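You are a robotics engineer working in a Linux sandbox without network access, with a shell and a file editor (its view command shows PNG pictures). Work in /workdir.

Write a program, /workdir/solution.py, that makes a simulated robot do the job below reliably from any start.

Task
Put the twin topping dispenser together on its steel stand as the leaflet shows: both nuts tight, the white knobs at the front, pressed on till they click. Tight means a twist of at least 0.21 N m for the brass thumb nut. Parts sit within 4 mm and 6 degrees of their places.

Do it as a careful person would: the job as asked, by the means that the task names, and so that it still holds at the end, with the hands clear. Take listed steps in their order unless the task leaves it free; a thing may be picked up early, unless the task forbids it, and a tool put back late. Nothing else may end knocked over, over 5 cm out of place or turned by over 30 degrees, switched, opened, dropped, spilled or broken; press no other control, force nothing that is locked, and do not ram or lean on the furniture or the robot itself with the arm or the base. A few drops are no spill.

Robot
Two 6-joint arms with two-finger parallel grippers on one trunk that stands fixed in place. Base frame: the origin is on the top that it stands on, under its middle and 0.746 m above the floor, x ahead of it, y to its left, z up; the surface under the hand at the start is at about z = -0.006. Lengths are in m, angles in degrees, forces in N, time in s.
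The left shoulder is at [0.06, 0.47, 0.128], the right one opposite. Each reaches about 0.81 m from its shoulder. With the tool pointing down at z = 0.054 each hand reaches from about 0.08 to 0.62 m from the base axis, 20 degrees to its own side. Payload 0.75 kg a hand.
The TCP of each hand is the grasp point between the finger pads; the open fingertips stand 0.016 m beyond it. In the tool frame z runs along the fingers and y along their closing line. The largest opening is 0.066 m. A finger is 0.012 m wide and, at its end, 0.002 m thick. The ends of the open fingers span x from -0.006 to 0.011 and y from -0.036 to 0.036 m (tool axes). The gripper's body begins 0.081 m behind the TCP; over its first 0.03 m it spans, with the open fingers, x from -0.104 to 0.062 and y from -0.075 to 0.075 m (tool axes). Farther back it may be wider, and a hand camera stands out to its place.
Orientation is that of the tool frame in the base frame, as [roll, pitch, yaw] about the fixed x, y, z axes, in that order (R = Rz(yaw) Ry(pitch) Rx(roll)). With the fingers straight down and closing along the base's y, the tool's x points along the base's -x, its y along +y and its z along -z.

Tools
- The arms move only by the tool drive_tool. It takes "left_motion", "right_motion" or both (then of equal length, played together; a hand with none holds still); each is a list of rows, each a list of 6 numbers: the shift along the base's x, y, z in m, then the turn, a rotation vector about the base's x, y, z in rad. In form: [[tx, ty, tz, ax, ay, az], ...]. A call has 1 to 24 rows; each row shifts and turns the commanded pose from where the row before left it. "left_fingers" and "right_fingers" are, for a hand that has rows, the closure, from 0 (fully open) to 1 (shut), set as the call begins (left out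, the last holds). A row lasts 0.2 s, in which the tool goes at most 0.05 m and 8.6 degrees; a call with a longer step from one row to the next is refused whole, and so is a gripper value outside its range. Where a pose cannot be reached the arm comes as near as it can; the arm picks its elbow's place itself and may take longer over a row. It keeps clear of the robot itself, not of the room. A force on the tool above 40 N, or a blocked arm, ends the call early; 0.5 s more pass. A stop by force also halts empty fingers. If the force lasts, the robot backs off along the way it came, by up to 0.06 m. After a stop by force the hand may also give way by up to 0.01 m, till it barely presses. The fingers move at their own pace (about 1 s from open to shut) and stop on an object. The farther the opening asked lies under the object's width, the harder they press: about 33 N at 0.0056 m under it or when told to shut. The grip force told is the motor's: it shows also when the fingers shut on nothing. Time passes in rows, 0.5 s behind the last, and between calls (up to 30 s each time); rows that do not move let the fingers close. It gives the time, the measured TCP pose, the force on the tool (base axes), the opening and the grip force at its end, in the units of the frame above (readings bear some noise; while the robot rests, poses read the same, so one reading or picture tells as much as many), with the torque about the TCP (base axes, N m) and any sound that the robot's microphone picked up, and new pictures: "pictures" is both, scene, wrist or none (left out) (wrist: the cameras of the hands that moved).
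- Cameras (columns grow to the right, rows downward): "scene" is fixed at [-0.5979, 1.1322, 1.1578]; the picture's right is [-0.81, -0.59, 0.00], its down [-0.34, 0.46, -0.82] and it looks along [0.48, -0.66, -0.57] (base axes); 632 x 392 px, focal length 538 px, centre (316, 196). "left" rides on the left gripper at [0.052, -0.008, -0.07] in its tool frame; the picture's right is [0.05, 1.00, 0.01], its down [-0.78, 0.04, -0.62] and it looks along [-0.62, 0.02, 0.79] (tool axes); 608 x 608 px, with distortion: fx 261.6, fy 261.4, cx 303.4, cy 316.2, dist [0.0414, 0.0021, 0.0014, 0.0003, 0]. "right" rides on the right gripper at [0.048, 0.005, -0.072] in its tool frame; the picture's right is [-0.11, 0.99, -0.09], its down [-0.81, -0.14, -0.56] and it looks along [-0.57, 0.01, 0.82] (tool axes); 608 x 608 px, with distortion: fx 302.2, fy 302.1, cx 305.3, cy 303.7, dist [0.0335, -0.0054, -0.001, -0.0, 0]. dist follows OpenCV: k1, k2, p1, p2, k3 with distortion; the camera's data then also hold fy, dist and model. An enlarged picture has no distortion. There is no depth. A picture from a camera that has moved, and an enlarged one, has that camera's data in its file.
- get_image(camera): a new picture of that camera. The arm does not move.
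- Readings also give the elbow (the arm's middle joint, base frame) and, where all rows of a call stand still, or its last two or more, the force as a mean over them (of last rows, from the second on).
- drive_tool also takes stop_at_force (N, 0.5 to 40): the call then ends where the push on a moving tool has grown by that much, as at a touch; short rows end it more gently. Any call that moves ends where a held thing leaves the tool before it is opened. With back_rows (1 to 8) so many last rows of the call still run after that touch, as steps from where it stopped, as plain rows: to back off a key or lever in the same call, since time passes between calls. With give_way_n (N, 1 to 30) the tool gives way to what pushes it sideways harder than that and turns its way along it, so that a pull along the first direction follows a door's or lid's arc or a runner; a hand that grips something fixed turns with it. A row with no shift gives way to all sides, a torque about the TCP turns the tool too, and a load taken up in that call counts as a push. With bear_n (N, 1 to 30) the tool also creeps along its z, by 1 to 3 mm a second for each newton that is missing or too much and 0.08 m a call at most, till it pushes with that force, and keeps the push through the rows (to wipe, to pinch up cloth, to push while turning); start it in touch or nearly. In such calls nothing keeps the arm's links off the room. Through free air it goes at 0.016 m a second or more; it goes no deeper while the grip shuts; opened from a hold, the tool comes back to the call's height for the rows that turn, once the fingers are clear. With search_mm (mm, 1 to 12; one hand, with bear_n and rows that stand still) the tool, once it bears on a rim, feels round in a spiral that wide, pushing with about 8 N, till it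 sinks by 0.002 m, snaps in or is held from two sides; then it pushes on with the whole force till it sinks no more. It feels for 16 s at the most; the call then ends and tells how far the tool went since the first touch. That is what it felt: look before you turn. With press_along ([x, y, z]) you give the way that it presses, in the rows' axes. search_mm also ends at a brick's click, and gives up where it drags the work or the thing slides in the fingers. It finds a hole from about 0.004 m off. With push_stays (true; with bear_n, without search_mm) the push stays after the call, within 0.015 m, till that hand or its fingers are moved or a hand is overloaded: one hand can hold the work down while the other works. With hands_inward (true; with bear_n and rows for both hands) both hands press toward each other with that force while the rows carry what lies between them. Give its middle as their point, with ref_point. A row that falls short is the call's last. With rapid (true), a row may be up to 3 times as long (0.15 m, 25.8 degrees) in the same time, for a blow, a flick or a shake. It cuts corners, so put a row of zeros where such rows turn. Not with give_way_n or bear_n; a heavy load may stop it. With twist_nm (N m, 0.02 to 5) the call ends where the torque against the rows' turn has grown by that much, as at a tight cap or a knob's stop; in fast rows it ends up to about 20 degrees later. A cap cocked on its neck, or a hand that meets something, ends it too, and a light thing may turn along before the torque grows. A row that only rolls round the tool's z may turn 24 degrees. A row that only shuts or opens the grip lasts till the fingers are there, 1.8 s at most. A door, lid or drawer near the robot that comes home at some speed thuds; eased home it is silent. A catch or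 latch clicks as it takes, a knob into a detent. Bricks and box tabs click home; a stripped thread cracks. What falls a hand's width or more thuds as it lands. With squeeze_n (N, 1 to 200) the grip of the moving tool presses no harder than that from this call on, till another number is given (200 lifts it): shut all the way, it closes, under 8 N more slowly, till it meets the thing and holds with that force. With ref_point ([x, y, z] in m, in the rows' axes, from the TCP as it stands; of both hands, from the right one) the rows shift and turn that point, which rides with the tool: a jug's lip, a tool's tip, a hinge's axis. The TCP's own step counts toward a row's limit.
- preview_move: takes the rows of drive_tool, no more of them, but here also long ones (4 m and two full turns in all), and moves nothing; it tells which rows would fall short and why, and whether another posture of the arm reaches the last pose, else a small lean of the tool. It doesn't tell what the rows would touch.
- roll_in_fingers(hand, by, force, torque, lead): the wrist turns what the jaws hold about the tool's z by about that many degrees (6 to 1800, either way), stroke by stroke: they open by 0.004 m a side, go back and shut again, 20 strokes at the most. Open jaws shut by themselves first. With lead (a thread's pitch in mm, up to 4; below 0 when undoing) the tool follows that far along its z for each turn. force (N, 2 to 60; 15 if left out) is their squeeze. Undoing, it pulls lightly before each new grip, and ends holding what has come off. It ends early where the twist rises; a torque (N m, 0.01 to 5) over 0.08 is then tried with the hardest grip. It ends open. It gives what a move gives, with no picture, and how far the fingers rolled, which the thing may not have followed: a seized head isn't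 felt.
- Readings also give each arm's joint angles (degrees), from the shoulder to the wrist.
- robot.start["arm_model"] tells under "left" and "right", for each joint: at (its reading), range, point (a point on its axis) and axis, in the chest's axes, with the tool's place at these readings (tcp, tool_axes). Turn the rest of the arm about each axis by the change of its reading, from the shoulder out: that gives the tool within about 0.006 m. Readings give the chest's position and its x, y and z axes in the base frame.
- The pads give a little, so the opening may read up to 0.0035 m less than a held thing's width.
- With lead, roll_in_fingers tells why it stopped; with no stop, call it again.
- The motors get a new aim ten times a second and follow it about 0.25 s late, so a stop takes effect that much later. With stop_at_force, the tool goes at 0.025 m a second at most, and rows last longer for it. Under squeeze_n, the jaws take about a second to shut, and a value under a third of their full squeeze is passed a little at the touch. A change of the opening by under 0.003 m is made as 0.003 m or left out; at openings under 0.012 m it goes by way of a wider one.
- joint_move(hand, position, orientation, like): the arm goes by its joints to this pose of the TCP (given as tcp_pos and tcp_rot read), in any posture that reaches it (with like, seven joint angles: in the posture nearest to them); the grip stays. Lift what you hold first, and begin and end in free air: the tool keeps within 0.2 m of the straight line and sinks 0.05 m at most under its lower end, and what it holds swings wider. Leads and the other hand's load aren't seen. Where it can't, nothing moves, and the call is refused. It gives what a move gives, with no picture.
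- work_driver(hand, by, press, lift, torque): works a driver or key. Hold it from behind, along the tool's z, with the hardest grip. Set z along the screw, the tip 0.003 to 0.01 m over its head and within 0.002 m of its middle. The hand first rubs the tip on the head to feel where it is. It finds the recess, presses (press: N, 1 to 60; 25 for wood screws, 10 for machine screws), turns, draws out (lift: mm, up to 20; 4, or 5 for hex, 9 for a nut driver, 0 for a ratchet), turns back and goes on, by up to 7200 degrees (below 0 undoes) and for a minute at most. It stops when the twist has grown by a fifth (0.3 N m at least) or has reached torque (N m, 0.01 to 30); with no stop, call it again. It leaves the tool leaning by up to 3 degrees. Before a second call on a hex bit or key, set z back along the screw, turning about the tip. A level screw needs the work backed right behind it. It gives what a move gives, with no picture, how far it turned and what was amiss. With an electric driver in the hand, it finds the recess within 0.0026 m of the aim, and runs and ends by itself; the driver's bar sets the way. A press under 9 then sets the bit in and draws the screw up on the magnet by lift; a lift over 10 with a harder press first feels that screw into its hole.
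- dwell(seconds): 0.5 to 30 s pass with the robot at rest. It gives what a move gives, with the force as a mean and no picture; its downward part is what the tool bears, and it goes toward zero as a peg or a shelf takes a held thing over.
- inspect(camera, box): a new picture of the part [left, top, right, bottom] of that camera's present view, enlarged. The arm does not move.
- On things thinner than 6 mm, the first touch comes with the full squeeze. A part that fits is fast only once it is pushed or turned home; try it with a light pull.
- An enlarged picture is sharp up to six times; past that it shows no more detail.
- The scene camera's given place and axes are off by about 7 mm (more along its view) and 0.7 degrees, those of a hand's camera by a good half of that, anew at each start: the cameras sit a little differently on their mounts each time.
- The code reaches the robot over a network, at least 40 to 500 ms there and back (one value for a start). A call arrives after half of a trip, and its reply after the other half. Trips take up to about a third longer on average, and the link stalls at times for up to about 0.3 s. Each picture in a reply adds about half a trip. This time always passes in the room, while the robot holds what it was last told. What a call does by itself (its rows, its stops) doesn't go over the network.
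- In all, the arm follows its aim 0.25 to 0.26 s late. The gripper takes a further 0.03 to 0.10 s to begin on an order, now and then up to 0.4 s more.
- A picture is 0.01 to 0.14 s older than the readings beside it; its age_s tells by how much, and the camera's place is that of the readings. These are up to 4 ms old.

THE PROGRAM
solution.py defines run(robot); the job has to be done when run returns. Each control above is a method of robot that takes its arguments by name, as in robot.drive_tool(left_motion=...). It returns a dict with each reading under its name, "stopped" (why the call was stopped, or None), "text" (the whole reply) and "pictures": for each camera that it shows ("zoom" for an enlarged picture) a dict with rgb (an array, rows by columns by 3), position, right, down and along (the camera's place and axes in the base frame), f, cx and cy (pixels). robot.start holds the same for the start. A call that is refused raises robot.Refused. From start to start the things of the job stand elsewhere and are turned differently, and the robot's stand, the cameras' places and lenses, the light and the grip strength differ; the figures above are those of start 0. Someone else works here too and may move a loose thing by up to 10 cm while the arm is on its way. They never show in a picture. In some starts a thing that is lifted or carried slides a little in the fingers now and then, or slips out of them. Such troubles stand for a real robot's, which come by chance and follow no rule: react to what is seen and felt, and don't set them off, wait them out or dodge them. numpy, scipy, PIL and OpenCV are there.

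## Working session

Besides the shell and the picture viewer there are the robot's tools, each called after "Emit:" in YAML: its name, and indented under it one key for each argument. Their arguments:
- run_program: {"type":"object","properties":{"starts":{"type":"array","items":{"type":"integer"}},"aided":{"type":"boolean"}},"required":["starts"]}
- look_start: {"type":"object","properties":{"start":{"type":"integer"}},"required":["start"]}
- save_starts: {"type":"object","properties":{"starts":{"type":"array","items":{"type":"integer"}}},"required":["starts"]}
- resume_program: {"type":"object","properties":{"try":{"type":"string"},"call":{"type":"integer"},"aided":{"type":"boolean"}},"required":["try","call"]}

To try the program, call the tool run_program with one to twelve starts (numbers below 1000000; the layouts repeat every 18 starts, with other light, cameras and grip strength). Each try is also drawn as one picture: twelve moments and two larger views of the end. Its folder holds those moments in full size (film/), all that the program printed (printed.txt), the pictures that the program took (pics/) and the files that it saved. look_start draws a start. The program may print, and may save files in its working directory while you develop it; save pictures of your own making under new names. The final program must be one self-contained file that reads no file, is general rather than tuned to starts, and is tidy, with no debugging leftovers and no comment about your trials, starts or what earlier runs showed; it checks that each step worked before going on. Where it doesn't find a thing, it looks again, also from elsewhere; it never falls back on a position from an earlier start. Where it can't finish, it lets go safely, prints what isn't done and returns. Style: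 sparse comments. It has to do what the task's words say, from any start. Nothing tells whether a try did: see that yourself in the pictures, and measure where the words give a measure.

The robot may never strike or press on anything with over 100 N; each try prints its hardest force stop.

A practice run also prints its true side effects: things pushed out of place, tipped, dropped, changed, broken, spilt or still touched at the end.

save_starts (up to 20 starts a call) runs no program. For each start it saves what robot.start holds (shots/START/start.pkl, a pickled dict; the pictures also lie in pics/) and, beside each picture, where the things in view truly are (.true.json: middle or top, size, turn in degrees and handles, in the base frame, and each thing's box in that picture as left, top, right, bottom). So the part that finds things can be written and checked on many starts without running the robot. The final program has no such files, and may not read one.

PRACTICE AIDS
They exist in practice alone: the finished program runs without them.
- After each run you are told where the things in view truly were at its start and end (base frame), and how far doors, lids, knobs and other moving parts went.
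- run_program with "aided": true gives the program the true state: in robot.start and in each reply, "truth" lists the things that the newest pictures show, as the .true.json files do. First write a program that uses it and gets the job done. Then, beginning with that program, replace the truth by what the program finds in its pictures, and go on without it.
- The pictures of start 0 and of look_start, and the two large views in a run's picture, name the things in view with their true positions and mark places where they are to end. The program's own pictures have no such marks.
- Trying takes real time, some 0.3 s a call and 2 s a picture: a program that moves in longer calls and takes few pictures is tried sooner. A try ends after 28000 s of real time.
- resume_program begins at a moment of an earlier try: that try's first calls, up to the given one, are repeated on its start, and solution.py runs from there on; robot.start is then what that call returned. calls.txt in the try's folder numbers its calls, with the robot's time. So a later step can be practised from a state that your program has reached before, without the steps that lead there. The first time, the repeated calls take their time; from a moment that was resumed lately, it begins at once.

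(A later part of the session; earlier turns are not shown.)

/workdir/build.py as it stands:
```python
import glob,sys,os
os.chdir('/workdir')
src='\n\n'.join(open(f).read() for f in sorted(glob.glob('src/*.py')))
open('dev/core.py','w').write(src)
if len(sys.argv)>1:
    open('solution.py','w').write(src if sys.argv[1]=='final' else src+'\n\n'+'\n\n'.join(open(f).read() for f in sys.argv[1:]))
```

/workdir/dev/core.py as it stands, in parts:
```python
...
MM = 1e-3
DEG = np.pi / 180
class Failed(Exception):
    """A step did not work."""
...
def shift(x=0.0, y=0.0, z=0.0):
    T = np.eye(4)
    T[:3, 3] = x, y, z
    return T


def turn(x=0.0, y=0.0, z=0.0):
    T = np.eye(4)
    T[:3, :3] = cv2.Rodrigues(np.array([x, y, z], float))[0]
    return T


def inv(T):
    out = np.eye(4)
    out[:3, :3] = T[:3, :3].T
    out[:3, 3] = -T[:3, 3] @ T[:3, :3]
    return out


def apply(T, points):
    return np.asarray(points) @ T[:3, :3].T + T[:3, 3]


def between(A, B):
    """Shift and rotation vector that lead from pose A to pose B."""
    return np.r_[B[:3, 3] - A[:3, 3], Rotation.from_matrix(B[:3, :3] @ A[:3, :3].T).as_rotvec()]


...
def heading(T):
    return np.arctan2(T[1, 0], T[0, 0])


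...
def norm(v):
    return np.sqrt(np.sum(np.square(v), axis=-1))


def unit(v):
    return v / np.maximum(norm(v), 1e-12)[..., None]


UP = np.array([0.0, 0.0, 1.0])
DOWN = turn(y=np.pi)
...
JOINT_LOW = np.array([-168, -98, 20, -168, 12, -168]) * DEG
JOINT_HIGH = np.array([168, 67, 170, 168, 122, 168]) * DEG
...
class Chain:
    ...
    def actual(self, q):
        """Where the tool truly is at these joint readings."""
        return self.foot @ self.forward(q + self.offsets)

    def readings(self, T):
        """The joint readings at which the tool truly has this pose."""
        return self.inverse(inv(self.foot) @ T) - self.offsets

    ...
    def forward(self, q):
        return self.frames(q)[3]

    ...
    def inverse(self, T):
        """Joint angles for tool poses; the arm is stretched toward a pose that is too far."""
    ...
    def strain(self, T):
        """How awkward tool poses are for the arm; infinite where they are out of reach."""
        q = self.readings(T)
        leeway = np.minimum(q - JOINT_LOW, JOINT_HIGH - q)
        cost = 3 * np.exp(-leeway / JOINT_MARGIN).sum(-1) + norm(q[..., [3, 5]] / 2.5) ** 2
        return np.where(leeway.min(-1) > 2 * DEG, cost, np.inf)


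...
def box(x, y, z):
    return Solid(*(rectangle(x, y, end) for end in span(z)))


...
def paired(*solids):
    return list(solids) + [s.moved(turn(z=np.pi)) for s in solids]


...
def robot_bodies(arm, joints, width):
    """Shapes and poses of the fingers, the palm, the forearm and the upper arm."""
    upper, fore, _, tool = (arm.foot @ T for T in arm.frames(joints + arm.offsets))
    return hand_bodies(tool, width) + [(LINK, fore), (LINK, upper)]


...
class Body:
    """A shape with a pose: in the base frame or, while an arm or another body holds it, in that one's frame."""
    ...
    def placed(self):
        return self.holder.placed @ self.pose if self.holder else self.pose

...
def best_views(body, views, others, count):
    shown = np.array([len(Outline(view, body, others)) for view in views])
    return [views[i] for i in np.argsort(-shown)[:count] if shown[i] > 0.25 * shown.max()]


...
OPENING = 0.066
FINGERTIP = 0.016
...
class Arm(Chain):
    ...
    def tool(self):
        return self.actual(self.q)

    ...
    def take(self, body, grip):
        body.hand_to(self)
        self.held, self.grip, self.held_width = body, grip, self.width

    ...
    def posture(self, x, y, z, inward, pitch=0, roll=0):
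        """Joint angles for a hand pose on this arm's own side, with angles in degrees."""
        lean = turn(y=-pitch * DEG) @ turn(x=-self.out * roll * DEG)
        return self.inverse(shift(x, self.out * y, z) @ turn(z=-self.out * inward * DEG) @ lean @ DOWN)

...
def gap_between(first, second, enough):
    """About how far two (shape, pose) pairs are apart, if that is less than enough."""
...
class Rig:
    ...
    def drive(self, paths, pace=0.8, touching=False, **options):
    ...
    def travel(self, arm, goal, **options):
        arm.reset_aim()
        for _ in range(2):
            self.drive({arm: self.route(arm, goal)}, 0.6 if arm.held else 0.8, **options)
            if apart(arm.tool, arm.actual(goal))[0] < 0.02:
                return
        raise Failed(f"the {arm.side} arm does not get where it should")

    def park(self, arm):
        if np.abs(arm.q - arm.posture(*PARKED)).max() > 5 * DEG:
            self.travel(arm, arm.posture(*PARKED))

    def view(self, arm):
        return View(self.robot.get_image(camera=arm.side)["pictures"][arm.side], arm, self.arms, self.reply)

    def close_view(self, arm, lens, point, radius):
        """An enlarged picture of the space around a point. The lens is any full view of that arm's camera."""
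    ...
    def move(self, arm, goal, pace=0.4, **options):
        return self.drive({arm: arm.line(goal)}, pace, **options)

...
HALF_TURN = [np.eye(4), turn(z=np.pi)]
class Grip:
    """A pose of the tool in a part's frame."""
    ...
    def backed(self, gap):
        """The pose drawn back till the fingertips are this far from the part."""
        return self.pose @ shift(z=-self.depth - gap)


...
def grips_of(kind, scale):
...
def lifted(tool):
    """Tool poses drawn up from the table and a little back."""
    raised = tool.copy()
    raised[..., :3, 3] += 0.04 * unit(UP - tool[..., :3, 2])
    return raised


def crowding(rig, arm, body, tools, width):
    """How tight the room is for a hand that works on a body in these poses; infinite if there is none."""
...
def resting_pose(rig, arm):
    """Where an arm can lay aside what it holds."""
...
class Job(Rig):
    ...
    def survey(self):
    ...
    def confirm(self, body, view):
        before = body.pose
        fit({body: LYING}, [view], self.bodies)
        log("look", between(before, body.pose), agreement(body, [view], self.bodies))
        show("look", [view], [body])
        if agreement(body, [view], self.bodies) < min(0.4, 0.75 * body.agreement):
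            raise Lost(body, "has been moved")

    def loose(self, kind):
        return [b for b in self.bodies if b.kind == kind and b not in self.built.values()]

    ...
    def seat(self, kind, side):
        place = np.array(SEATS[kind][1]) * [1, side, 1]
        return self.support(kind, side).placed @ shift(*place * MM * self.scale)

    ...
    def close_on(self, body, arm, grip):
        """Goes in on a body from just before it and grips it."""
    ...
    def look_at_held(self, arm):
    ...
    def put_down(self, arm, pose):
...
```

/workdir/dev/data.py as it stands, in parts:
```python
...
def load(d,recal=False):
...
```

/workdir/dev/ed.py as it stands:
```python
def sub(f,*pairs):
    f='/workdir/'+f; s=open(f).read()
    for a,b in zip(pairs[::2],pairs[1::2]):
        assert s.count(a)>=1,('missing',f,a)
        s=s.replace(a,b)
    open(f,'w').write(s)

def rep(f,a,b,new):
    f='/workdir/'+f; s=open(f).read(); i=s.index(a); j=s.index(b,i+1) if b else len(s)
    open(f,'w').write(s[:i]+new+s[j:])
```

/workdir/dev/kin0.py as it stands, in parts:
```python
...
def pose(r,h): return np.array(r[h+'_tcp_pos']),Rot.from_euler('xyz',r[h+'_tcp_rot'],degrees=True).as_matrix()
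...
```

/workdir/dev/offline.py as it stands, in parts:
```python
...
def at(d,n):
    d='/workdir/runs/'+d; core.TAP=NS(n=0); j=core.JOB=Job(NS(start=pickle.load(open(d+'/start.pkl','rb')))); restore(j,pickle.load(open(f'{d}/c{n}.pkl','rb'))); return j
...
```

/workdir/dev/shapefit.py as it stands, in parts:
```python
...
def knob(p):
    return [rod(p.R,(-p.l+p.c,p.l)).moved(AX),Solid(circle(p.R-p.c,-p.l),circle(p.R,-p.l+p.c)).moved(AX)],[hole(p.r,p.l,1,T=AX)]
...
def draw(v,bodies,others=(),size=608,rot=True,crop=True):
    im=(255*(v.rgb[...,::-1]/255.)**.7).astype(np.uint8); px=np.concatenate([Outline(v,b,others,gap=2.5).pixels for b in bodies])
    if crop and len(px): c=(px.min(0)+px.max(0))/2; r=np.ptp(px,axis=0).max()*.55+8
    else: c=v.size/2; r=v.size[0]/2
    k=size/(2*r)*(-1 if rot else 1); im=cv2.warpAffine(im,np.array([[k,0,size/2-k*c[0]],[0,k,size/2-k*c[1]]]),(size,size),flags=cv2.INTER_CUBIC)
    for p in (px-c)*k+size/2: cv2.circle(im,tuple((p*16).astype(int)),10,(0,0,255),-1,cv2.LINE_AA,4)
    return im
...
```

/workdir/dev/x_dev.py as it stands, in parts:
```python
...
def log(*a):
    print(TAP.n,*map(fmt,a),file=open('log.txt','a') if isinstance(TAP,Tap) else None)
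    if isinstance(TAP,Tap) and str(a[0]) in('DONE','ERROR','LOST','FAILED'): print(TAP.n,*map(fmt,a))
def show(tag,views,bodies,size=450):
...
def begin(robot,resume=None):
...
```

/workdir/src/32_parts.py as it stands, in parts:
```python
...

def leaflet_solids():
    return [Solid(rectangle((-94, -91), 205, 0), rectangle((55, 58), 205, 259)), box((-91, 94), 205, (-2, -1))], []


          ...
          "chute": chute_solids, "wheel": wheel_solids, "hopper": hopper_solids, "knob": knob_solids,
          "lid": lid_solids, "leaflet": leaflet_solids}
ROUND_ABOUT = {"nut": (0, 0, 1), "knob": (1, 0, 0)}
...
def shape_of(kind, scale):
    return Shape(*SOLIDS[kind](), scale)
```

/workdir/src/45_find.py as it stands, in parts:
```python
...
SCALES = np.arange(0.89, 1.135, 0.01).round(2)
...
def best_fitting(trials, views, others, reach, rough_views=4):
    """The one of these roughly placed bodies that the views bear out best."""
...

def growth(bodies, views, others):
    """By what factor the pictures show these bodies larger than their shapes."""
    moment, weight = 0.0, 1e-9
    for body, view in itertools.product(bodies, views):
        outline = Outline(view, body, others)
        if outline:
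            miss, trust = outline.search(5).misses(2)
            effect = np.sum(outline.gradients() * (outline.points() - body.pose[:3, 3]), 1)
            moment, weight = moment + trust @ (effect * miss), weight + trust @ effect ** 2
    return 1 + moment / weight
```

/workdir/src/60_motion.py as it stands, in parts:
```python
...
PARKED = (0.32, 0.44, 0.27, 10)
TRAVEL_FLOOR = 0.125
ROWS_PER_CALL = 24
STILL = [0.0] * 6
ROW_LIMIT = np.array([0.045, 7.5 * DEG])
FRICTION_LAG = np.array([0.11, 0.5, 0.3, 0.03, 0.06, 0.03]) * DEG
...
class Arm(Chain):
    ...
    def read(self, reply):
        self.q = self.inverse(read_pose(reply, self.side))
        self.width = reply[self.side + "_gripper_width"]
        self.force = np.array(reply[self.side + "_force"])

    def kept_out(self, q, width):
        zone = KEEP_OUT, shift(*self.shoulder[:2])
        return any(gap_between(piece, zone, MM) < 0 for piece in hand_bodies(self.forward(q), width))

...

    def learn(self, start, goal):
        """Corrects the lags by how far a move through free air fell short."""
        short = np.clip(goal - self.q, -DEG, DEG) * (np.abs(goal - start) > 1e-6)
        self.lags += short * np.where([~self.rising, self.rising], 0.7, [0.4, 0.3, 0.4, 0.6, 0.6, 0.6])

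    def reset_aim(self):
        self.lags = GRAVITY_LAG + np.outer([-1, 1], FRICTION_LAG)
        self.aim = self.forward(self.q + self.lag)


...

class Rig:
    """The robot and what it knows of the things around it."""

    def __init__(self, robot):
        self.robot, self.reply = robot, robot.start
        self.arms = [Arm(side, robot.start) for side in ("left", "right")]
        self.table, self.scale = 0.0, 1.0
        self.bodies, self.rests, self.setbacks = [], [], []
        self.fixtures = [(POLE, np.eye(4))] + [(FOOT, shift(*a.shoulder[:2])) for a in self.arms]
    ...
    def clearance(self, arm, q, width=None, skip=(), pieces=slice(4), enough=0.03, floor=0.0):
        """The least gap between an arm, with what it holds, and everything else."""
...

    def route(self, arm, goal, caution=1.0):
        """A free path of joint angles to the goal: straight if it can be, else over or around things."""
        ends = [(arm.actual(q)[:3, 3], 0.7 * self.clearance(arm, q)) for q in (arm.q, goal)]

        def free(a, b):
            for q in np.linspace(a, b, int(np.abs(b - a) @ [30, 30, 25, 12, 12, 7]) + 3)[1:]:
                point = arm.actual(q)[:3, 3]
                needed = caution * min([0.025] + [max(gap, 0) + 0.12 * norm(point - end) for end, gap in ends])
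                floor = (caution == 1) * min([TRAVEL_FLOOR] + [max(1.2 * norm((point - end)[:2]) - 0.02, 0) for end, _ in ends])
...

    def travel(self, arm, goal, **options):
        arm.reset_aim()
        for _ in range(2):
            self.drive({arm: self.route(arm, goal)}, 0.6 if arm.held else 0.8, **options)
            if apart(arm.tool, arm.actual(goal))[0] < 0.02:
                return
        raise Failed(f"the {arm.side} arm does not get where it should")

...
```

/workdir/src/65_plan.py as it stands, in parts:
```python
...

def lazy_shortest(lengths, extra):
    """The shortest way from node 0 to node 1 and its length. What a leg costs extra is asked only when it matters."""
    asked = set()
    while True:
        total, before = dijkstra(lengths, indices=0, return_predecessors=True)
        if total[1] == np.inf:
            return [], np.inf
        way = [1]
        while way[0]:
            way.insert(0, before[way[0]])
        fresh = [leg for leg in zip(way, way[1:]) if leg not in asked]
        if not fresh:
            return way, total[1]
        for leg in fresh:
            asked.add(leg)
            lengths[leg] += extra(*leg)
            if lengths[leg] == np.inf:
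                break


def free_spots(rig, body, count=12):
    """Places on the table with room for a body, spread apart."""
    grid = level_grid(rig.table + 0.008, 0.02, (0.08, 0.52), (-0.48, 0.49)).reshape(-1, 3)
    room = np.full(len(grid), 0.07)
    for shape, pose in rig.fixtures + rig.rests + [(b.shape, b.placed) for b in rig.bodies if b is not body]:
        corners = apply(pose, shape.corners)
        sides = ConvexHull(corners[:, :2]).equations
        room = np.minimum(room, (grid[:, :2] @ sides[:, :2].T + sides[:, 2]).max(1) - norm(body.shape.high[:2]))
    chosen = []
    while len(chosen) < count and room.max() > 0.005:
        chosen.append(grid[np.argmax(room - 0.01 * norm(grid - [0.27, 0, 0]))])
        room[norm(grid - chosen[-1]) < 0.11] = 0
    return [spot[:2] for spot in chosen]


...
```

View /tmp/m.png

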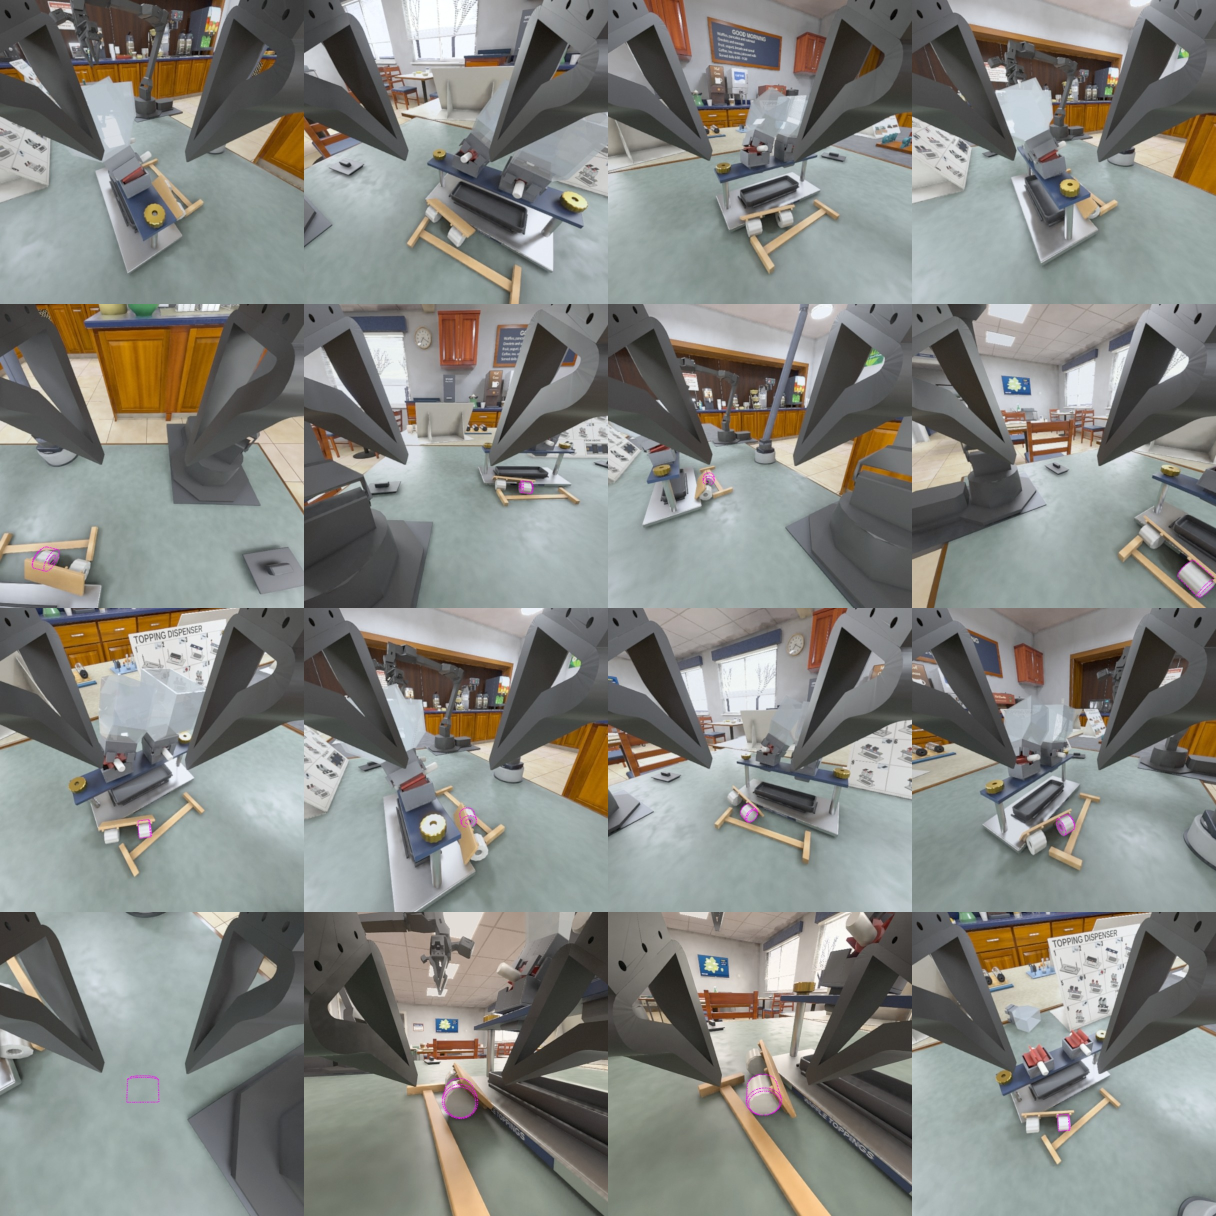

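```bash
cd /workdir && cat > /tmp/e.py <<'E'
exec(open('/workdir/dev/ed.py').read())
sub('src/32_parts.py','''def leaflet_solids''','''def rest_solids():
    return [box(60, 20, (0, 5))] + paired(box((18.5, 22.5), 20, (5, 9)), box((47.5, 51.5), 20, (5, 9))), []


def leaflet_solids''','"lid": lid_solids, "leaflet"','"lid": lid_solids, "rest": rest_solids, "leaflet"')
sub('src/45_find.py','def growth(','''def find_rest(knobs, table, views, others):
    """The wooden rest under the two knobs."""
    first, second = (knob.pose[:2, 3] for knob in knobs)
    level = shift(*(first + second) / 2, table) @ turn(z=np.arctan2(*(first - second)[::-1]))
    trials = [Body("rest", shape_of("rest", scale), level @ turn(z=angle * DEG)) for scale in SCALES for angle in (-3, 0, 3)]
    return best_fitting(trials, best_views(trials[0], views, others, 7), others, 0.008)


def growth(''')
rep('src/60_motion.py','    def learn(','    def reset_aim','''    def learn(self, start, goal):
        """Corrects the lags by how far a move through free air fell short. A wide miss is put down to the aim."""
        short = (goal - self.q) * (np.abs(goal - start) > 1e-6)
        if np.abs(short).max() > 0.7 * DEG:
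            self.aim = self.forward(self.q + self.lag)
        else:
            self.lags += short * np.where([~self.rising, self.rising], 0.7, [0.4, 0.3, 0.4, 0.6, 0.6, 0.6])

''')
E
python3 /tmp/e.py; python3 build.py; cat > /tmp/a.py <<'E'
import sys; sys.path.insert(0,'/workdir/dev')
from offline import *
ims=[]
for d in sys.argv[1:]:
    j=at(d,35); rig,V=load(d); V=V[:22]; t=time.time()
    b=find_rest(j.loose('knob'),rig.table,V,j.bodies)
    print(d,b.pose[:3,3].round(3).tolist(),round(heading(b.pose)/DEG),round(b.shape.high[0]*2,3),round(b.agreement,2),round(time.time()-t),[(apply(inv(b.pose),k.pose[:3,3])/MM).round(1).tolist() for k in j.loose('knob')])
    ims.append(np.hstack([draw(v,[b],j.bodies,220) for v in best_views(b,V,[],2)]))
cv2.imwrite('/tmp/m.png',np.vstack([np.hstack(ims[:3]),np.hstack(ims[3:])]))
E
python3 /tmp/a.py 033_start{0,4,7,8} 031_start{3,6}
```

```text
033_start0 [0.119, 0.259, -0.006] -119 0.128 0.49 1 [[37.3, -5.5, 24.4], [-38.8, 0.4, 24.1]]
033_start4 [0.172, 0.29, -0.005] -122 0.119 0.5 1 [[35.6, -0.2, 22.5], [-35.6, -0.2, 22.5]]
033_start7 [0.2, 0.324, -0.006] -107 0.115 0.53 1 [[34.5, -0.1, 22.7], [-34.7, 0.2, 22.3]]
033_start8 [0.145, 0.172, -0.001] -81 0.112 0.53 1 [[33.3, -0.1, 21.8], [-33.8, -0.8, 22.2]]
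031_start3 [0.19, 0.293, -0.002] -102 0.121 0.56 1 [[36.2, -0.0, 23.3], [-36.6, -0.1, 23.6]]
031_start6 [0.233, 0.415, -0.009] 68 0.119 0.54 1 [[35.4, 0.1, 21.0], [-35.5, 0.1, 20.9]]
```

View /tmp/m.png

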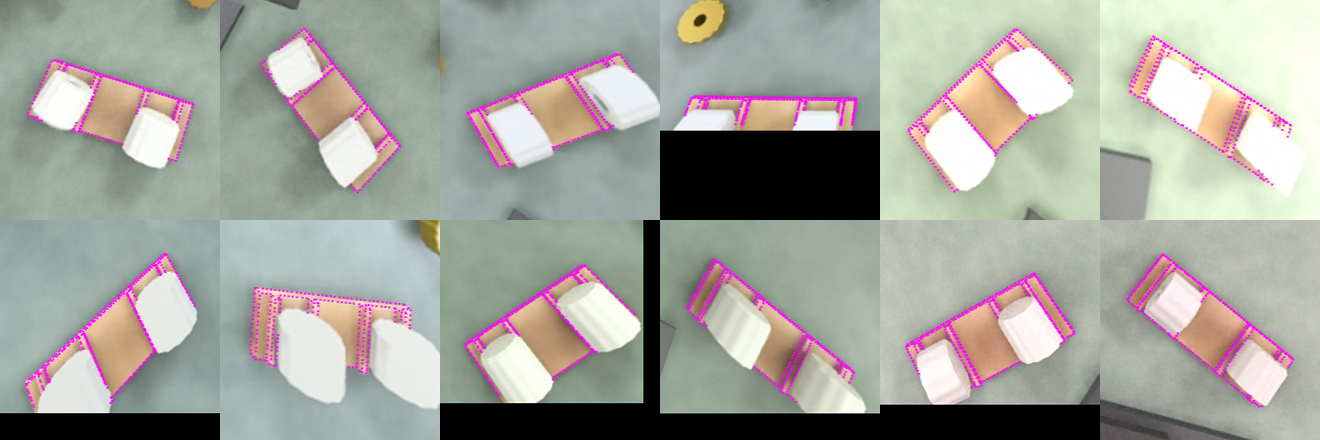

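```bash
cd /workdir && cat > /tmp/e.py <<'E'
exec(open('/workdir/dev/ed.py').read())
sub('src/32_parts.py','(18.5, 22.5), 20','(19.5, 23.5), 20','(47.5, 51.5)','(48.5, 52.5)')
E
python3 /tmp/e.py; cat > dev/x_pry.py <<'E'
def run(robot):
    job=begin(robot)
    try:
        V=[]; _v=job.view
        job.view=lambda a:(V.append(_v(a)),V[-1])[1]
        job.survey(); job.view=_v
        rest=find_rest(job.loose('knob'),job.table,V,job.bodies); arm,w=job.arms
        for knob in sorted(job.loose('knob'),key=lambda k:-k.pose[1,3]):
            if abs(knob.pose[:3,0]@rest.pose[:3,0])<.7: continue
            inward=unit((rest.pose-knob.pose)[:3,3]*[1,1,0]); pivot=knob.pose[:3,3]+(inward*13-UP*17)*MM*job.scale
            P=lambda a:shift(*pivot)@turn(*np.cross(UP,inward)*a*DEG)@shift(*-pivot)
            O=[]
            for g in grips_of('knob',job.scale):
                T=np.array([knob.pose@g.pose,knob.pose@g.backed(.03),P(22)@knob.pose@g.pose]); c=arm.strain(T).max()+g.cost
                if c<np.inf: O.append((c+crowding(job,arm,knob,T,.045),g))
            g=min(O,key=lambda o:o[0])[1]; log('DONE','lean',np.arccos(-g.pose[2,2])/DEG,(knob.pose@g.pose)[:3,2]@inward)
            job.travel(arm,arm.readings(knob.pose@g.backed(.03)),opening=OPENING); job.confirm(knob,job.view(arm))
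            job.travel(w,w.posture(.36,.02,.2,100,55))
            job.close_on(knob,arm,g); arm.take(knob,g); T=arm.tool
            def shot(tag):
                vs=[job.close_view(w,job.lenses[w],pivot,.08),job.view(arm)]; show(tag,vs,[knob,rest])
            shot('a')
            for a,b in((0,11),(11,22)):
                job.drive({arm:[arm.readings(shift(z=-2*MM)@P(x)@T) for x in np.linspace(a,b,5)[1:]]},.2,touching=True)
                log('DONE',b,between(P(b)@T,arm.tool),list(arm.force),job.reply['left_ft_torque'],arm.width); shot('p')
            job.move(arm,shift(z=.012)@arm.tool,.1); shot('l'); job.move(arm,lifted(T),.3); job.look_at_held(arm); shot('l')
            job.park(w); job.put_down(arm,resting_pose(job,arm))
    except Exception: log('ERROR',traceback.format_exc()[-260:])
E
python3 build.py dev/x_dev.py dev/x_pry.py
```

```text
(no output)
```

Emit:
run_program:
  starts: [4,6]
  aided: true

```text
start 4: the program ran to its end; ended at 144 s after 72 calls; force stops 0; side effects: none; picture: runs/035_start4/film.png
truly, at the start (base frame, m): spill dish middle [0.11, -0.31, 0.007], turned -41.0 degrees; dispenser bridge middle [0.267, 0.078, 0.014], turned 94.0 degrees; topping chute middle [0.496, 0.39, 0.024], turned -133.0 degrees; paddle wheel middle [0.41, 0.451, 0.017], turned -93.0 degrees; topping hopper middle [0.515, 0.515, 0.06], turned 93.0 degrees; hopper lid middle [0.291, 0.543, 0.011], turned 9.0 degrees; topping chute middle [0.291, -0.347, 0.024], turned 23.0 degrees; paddle wheel middle [0.338, -0.254, 0.017], turned -87.0 degrees; topping hopper middle [0.491, -0.214, 0.06], turned -44.0 degrees; hopper lid middle [0.476, -0.351, 0.011], turned -67.0 degrees; brass thumb nut middle [0.267, 0.306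, 0.005], turned -77.0 degrees; paddle knob middle [0.191, 0.313, 0.019], turned -33.0 degrees; brass thumb nut middle [0.246, -0.107, 0.005], turned 99.0 degrees; paddle knob middle [0.152, 0.254, 0.019], turned -33.0 degrees; dispenser stand middle [0.385, 0.073, 0.06], turned -90.0 degrees; bridge rest middle [0.267, 0.078, 0.003], turned -86.0 degrees
truly, at the end (base frame, m): spill dish middle [0.11, -0.31, 0.007], turned -41.0 degrees; dispenser bridge middle [0.267, 0.078, 0.014], turned 94.0 degrees; topping chute middle [0.496, 0.39, 0.024], turned -133.0 degrees; paddle wheel middle [0.41, 0.451, 0.017], turned -93.0 degrees; topping hopper middle [0.515, 0.515, 0.06], turned 93.0 degrees; hopper lid middle [0.291, 0.543, 0.011], turned 9.0 degrees; topping chute middle [0.291, -0.347, 0.024], turned 23.0 degrees; paddle wheel middle [0.338, -0.254, 0.017], turned -87.0 degrees; topping hopper middle [0.491, -0.214, 0.06], turned -44.0 degrees; hopper lid middle [0.476, -0.351, 0.011], turned -67.0 degrees; brass thumb nut middle [0.267, 0.306, 0.005], turned -77.0 degrees; paddle knob middle [0.405, 0.305, 0.022], turned 28.0 degrees; brass thumb nut middle [0.246, -0.107, 0.005], turned 99.0 degrees; paddle knob middle [0.44, 0.244, 0.029], turned 28.0 degrees; bridge rest middle [0.267, 0.078, 0.003], turned -86.0 degrees; knob rest middle [0.422, 0.273, 0.008], turned -60.0 degrees
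35 DONE lean 20 -0.342
49 DONE 11 [0.1 0.9 -2.7 | 0.1 -0.1 -0.2] [-0.7, 4.6, -0.1] [0.01, -0.04, -0.06] 0.033
52 DONE 22 [0.6 0.8 -3.6 | -0.0 0.2 -0.2] [0.4, 6.1, 2.2] [-0.3, 0.13, -0.1] 0.033
70 DONE lean 30 0.5
72 ERROR ob.confirm(knob,job.view(arm))
                                                                           ~~~~~~~~~~~^^^^^^^^^^^^^^^^^^^^
  File "solution.py", line 1605, in confirm
    raise Lost(body, "has been moved")
<run_path>.Lost: a knob has been moved

start 6: the program ran to its end; ended at 134 s after 70 calls; force stops 0; side effects: none; picture: runs/035_start6/film.png
truly, at the start (base frame, m): spill dish middle [0.393, -0.424, 0.001], turned 36.0 degrees; dispenser bridge middle [0.198, 0.033, 0.008], turned 80.0 degrees; topping chute middle [0.552, 0.257, 0.017], turned -129.0 degrees; paddle wheel middle [0.37, 0.327, 0.011], turned -58.0 degrees; topping hopper middle [0.484, 0.149, 0.051], turned -147.0 degrees; hopper lid middle [0.511, 0.328, 0.005], turned 115.0 degrees; topping chute middle [0.522, -0.031, 0.017], turned 153.0 degrees; paddle wheel middle [0.307, -0.181, 0.011], turned -80.0 degrees; topping hopper middle [0.446, -0.15, 0.051], turned 105.0 degrees; hopper lid middle [0.193, -0.237, 0.005], turned -166.0 degrees; brass thumb nut middle [0.287, 0.255, -0.001], turned 51.0 degrees; paddle knob middle [0.244, 0.449, 0.013], turned -23.0 degrees; brass thumb nut middle [0.211, -0.132, -0.001], turned 15.0 degrees; paddle knob middle [0.218, 0.383, 0.013], turned 68.0 degrees; dispenser stand middle [0.369, 0.044, 0.051], turned -83.0 degrees; bridge rest middle [0.205, 0.059, -0.002], turned -105.0 degrees
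truly, at the end (base frame, m): spill dish middle [0.393, -0.424, 0.001], turned 36.0 degrees; dispenser bridge middle [0.198, 0.033, 0.008], turned 80.0 degrees; topping chute middle [0.552, 0.257, 0.017], turned -129.0 degrees; paddle wheel middle [0.37, 0.327, 0.011], turned -58.0 degrees; topping hopper middle [0.484, 0.149, 0.051], turned -147.0 degrees; hopper lid middle [0.511, 0.328, 0.005], turned 115.0 degrees; topping chute middle [0.522, -0.031, 0.017], turned 153.0 degrees; paddle wheel middle [0.307, -0.181, 0.011], turned -80.0 degrees; topping hopper middle [0.446, -0.15, 0.051], turned 105.0 degrees; hopper lid middle [0.193, -0.237, 0.005], turned -166.0 degrees; brass thumb nut middle [0.287, 0.255, -0.001], turned 51.0 degrees; paddle knob middle [0.218, 0.28, 0.007], turned -150.0 degrees; brass thumb nut middle [0.211, -0.132, -0.001], turned 15.0 degrees; paddle knob middle [0.218, 0.382, 0.013], turned 68.0 degrees; knob rest middle [0.231, 0.415, -0.004], turned -112.0 degrees; bridge rest middle [0.205, 0.059, -0.002], turned -105.0 degrees
35 DONE lean 30 0.5
49 DONE 11 [1.4 -0.9 -0.2 | -0.0 -0.8 -0.2] [5.6, 1.8, -0.7] [-0.13, 0.18, 0.0] 0.0308
52 DONE 22 [1.8 -1.4 0.5 | -0.2 -0.9 -0.4] [6.2, -0.1, -1.5] [-0.02, 0.24, -0.01] 0.0308
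```

```bash
cd /workdir && python3 - <<'E'
import cv2,numpy as np,glob
R=[]
for s in (4,6):
    F=sorted(glob.glob(f'runs/035_start{s}/v*_[apl].jpg'))[:4]; R.append(np.hstack([cv2.imread(f)[100:508,:608] for f in F]))
R=[np.vstack([r[:,:1216],r[:,1216:]]) for r in R]
cv2.imwrite('/tmp/m.png',np.vstack([R[0],R[1][408:]]))
E
```

```text
(no output)
```

View /tmp/m.png

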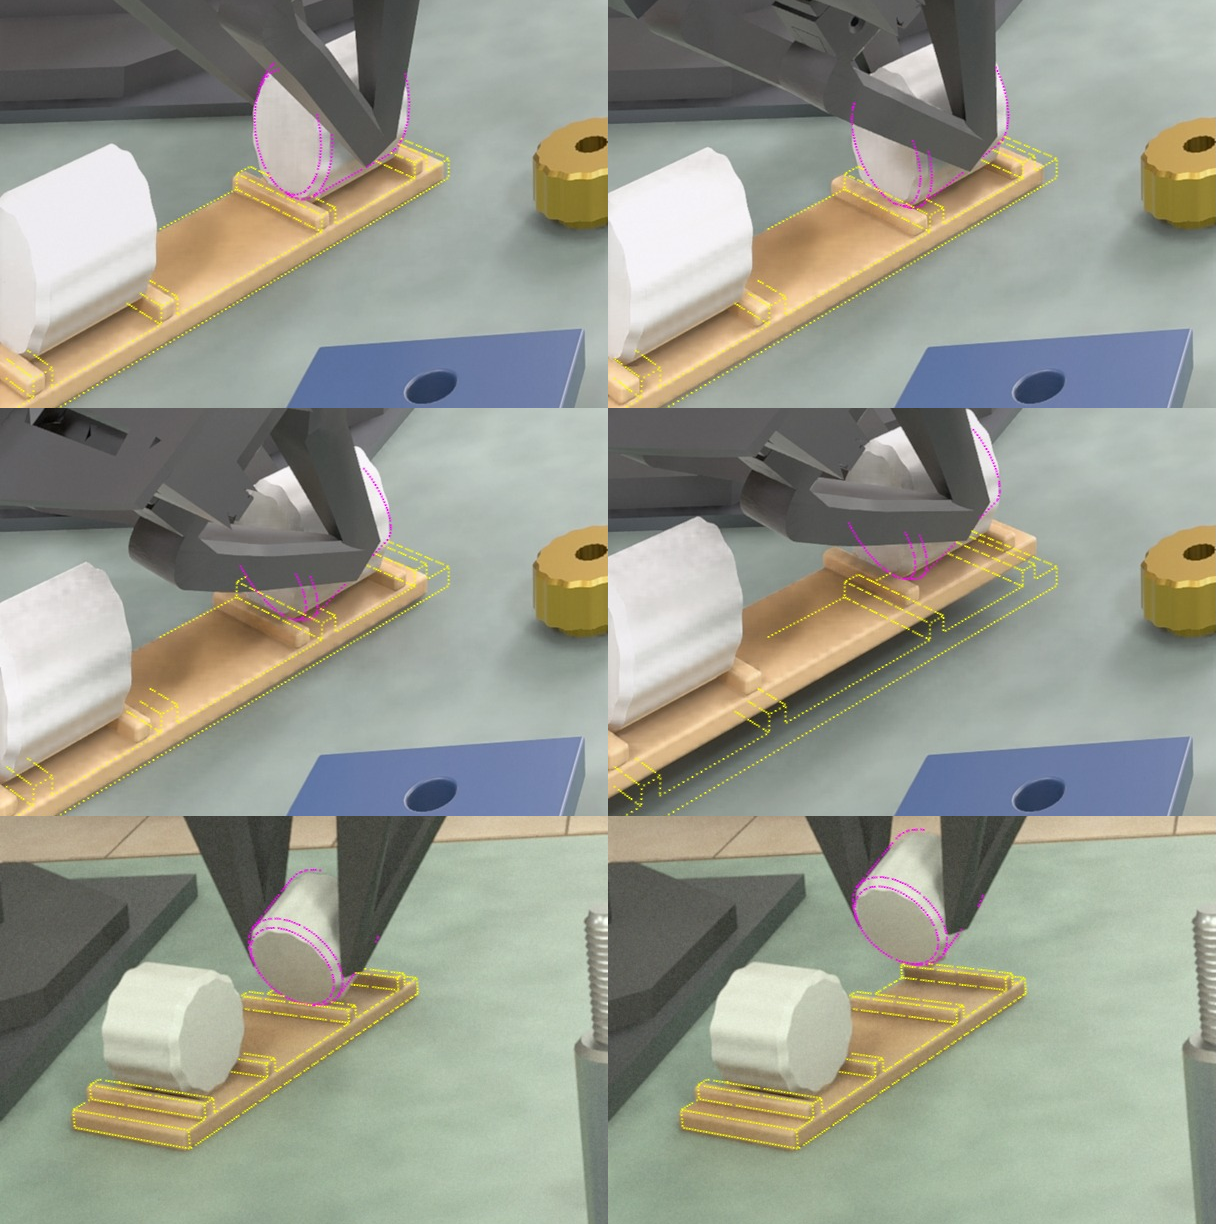

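```bash
cd /workdir; python3 - <<'E'
exec(open('/workdir/dev/ed.py').read())
sub('dev/x_pry.py',"for g in grips_of('knob',job.scale):","for g in [Grip(knob.shape,turn(z=f*DEG)@turn(y=l*DEG)@DOWN@shift(-.002,0,.009*job.scale-FINGERTIP),.026*job.scale,(l/30)**2) for f in(90,270) for l in(-20,0,20)]:","((0,11),(11,22))","((0,12),(12,25))")
E
python3 build.py dev/x_dev.py dev/x_pry.py
```

```text
(no output)
```

Emit:
run_program:
  starts: [4]
  aided: true

```text
start 4: the program ran to its end; ended at 184 s after 97 calls; force stops 0; side effects: none; picture: runs/036_start4/film.png
truly, at the start (base frame, m): spill dish middle [0.11, -0.31, 0.007], turned -41.0 degrees; dispenser bridge middle [0.267, 0.078, 0.014], turned 94.0 degrees; topping chute middle [0.496, 0.39, 0.024], turned -133.0 degrees; paddle wheel middle [0.41, 0.451, 0.017], turned -93.0 degrees; topping hopper middle [0.515, 0.515, 0.06], turned 93.0 degrees; hopper lid middle [0.291, 0.543, 0.011], turned 9.0 degrees; topping chute middle [0.291, -0.347, 0.024], turned 23.0 degrees; paddle wheel middle [0.338, -0.254, 0.017], turned -87.0 degrees; topping hopper middle [0.491, -0.214, 0.06], turned -44.0 degrees; hopper lid middle [0.476, -0.351, 0.011], turned -67.0 degrees; brass thumb nut middle [0.267, 0.306, 0.005], turned -77.0 degrees; paddle knob middle [0.191, 0.313, 0.019], turned -33.0 degrees; brass thumb nut middle [0.246, -0.107, 0.005], turned 99.0 degrees; paddle knob middle [0.152, 0.254, 0.019], turned -33.0 degrees; dispenser stand middle [0.385, 0.073, 0.06], turned -90.0 degrees; bridge rest middle [0.267, 0.078, 0.003], turned -86.0 degrees
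truly, at the end (base frame, m): spill dish middle [0.11, -0.31, 0.007], turned -41.0 degrees; dispenser bridge middle [0.267, 0.078, 0.014], turned 94.0 degrees; topping chute middle [0.496, 0.39, 0.024], turned -133.0 degrees; paddle wheel middle [0.41, 0.451, 0.017], turned -93.0 degrees; topping hopper middle [0.515, 0.515, 0.06], turned 93.0 degrees; topping chute middle [0.291, -0.347, 0.024], turned 23.0 degrees; paddle wheel middle [0.338, -0.254, 0.017], turned -87.0 degrees; topping hopper middle [0.491, -0.214, 0.06], turned -44.0 degrees; hopper lid middle [0.476, -0.351, 0.011], turned -67.0 degrees; paddle knob middle [0.119, 0.094, 0.014], turned -91.0 degrees; brass thumb nut middle [0.246, -0.107, 0.005], turned 99.0 degrees; paddle knob middle [0.079, 0.175, 0.014], turned -90.0 degrees; knob rest middle [0.174, 0.28, 0.001], turned -122.0 degrees; bridge rest middle [0.267, 0.078, 0.003], turned -86.0 degrees; dispenser stand middle [0.385, 0.073, 0.06], turned -90.0 degrees; wooden n letter middle [0.288, -0.777, 0.035], turned -90.0 degrees
35 DONE lean 0 4.8e-05
47 DONE 12 [1.4 -0.1 -1.8 | -0.3 0.1 0.1] [-0.5, 6.5, 3.3] [-0.52, 0.17, -0.06] 0.0271
50 DONE 25 [2.1 -1.0 -1.5 | -0.6 -0.1 0.0] [0.1, 5.5, 9.5] [-0.17, 0.06, -0.07] 0.0257
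67 DONE lean 20 0.000103
77 DONE 12 [0.4 -1.7 1.1 | 0.2 0.0 1.4] [1.6, -5.2, 6.6] [0.73, -0.16, 0.07] 0.0271
80 DONE 25 [0.4 -1.1 -1.3 | -0.1 -0.1 0.1] [-1.0, -0.5, 4.5] [-0.01, -0.14, 0.05] 0.0257
```

```bash
cd /workdir; cat > /tmp/a.py <<'E'
import sys; sys.path.insert(0,'/workdir/dev')
from offline import *
j=at('033_start8',644); a=j.arms[1]; b=a.held
g=shift(z=.032)@j.seat('hopper',1)@HALF_TURN[1]@inv(b.pose); q=a.readings(g)
def gaps(q):
    R=robot_bodies(a,q,a.width)[:4]+[(b.shape,a.actual(q)@b.pose)]
    return sorted((round(gap_between(r,(o.shape,o.placed),.03)*1e3,1),i,o.kind) for i,r in enumerate(R) for o in j.bodies if o is not b)[:2]
print(gaps(q),gaps(a.q))
for h in (.02,.04,.09,.16,.24): x=a.readings(shift(z=h)@g); print(h,(x/DEG).round(),gaps(x),gaps((x+q)/2),gaps(a.readings(shift(z=h)@a.tool)))
print((a.tool@inv(a.grip.pose))[:3,3],j.seat('hopper',1)[:3,3],j.built['hopper',-1].placed.round(3))
E
python3 /tmp/a.py
```

```text
[(6.5, 4, 'wheel'), (22.2, 4, 'chute')] [(30.0, 0, 'bridge'), (30.0, 0, 'chute')]
0.02 [ 65.  34.  36. -31.  89.  60.] [(18.9, 4, 'wheel'), (30.0, 0, 'bridge')] [(10.3, 4, 'wheel'), (30.0, 0, 'bridge')] [(30.0, 0, 'bridge'), (30.0, 0, 'chute')]
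0.04 [ 65.  39.  23. -31.  96.  55.] [(30.0, 0, 'bridge'), (30.0, 0, 'chute')] [(20.2, 4, 'wheel'), (30.0, 0, 'bridge')] [(30.0, 0, 'bridge'), (30.0, 0, 'chute')]
0.09 [ 65.  41.  11. -31. 104.  50.] [(22.3, 4, 'hopper'), (30.0, 0, 'bridge')] [(30.0, 0, 'bridge'), (30.0, 0, 'chute')] [(30.0, 0, 'bridge'), (30.0, 0, 'chute')]
0.16 [ 65.  36.  11. -32. 107.  47.] [(20.2, 4, 'hopper'), (30.0, 0, 'bridge')] [(22.1, 4, 'hopper'), (30.0, 0, 'bridge')] [(30.0, 0, 'bridge'), (30.0, 0, 'chute')]
0.24 [ 65.  31.  11. -33. 111.  45.] [(30.0, 0, 'bridge'), (30.0, 0, 'chute')] [(8.1, 4, 'hopper'), (30.0, 0, 'bridge')] [(30.0, 0, 'bridge'), (30.0, 0, 'chute')]
[ 0.49 -0.33  0.04] [0.39 0.   0.13] [[ 1.   -0.07 -0.    0.4 ]
 [ 0.07  1.   -0.   -0.1 ]
 [ 0.    0.    1.    0.13]
 [ 0.    0.    0.    1.  ]]
```

```bash
cd /workdir && cat > /tmp/e.py <<'E'
exec(open('/workdir/dev/ed.py').read())
s=open('/workdir/src/65_plan.py').read(); lazy=s[s.index('def lazy_shortest'):s.index('def free_spots')]
sub('src/65_plan.py',lazy,'')
sub('src/60_motion.py','class Rig:',lazy+'class Rig:')
rep('src/60_motion.py','    def route(','    def travel(','''    def route(self, arm, goal):
        """A free path of joint angles to the goal: straight if it can be, else over or around things."""
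        ends = [(arm.actual(q)[:3, 3], 0.7 * self.clearance(arm, q)) for q in (arm.q, goal)]

        def free(q):
            point = arm.actual(q)[:3, 3]
            needed = caution * min([0.025] + [max(gap, 0) + 0.12 * norm(point - end) for end, gap in ends])
            floor = (caution == 1) * min([TRAVEL_FLOOR] + [max(1.2 * norm((point - end)[:2]) - 0.02, 0) for end, _ in ends])
            return self.clearance(arm, q, enough=needed + MM, floor=floor) >= needed and not arm.kept_out(q, arm.width - 0.012)

        def barred(*leg):
            a, b = nodes[list(leg)]
            between_ends = np.linspace(a, b, int(np.abs(b - a) @ [30, 30, 25, 12, 12, 7]) + 3)[1:-1]
            return 0 if all(map(free, np.r_[between_ends[2::4], between_ends[::4], between_ends[1::2]])) else np.inf

        def beside(q, height, back, swing):
            T = shift(-back * np.cos(q[0]), -back * np.sin(q[0]), height) @ arm.forward(q)
            return np.clip(arm.inverse(T) + [swing, 0, 0, 0, 0, 0], JOINT_LOW, JOINT_HIGH)

        scattered = np.random.default_rng(0).uniform((0.01, -0.03, -0.45), (0.22, 0.2, 0.45), (40, 3))
        for caution, count in ((1, 0), (0.7, 15), (0.4, 30), (0.2, 40)):
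            stops = [arm.posture(*PARKED), arm.posture(0.3, 0.25, 0.33, 40, 25)]
            stops += [beside(q, *detour) for q in (arm.q, goal) for detour in [*DETOURS, *scattered[:count]]]
            nodes = np.array([arm.q, goal, *filter(free, stops)])
            way = lazy_shortest(norm((nodes[:, None] - nodes) * [1, 1, 0.8, 0.3, 0.3, 0.15]) + 0.01, barred)[0]
            if way:
                return list(nodes[way[1:]])
        raise Failed(f"the {arm.side} arm has no free way")

''')
sub('src/60_motion.py','TRAVEL_FLOOR = 0.125\n','''TRAVEL_FLOOR = 0.125
# ways out of a pose: up, back toward the shoulder, and round it
DETOURS = [(0.04, 0, 0), (0.09, 0, 0), (0.16, 0, 0), (0.24, 0.03, 0), (0.03, 0.08, 0), (0.1, 0.15, 0)]
''')
E
python3 /tmp/e.py; python3 build.py; cat >> /tmp/a.py <<'E'
t=time.time(); R=j.route(a,q); print(time.time()-t)
P=[a.q]+R
for u,v in zip(P,P[1:]): print((v/DEG).round(),(a.actual(v)@b.pose)[:3,3],min(gaps(x)[0] for x in np.linspace(u,v,40)[:-2]))
E
python3 /tmp/a.py | tail -5
```

```text
3.5542826652526855
[ 40.   4.  74. -26.  75.  51.] [ 0.47 -0.24  0.23] (30.0, 0, 'bridge')
[ 73.  25.  20. -35. 118.  41.] [ 0.28 -0.11  0.32] (22.6, 4, 'hopper')
[ 77.  36.  20. -33. 109.  48.] [ 0.27 -0.01  0.23] (30.0, 0, 'bridge')
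[ 65.  32.  44. -31.  84.  63.] [0.39 0.   0.16] (8.0, 4, 'wheel')
```

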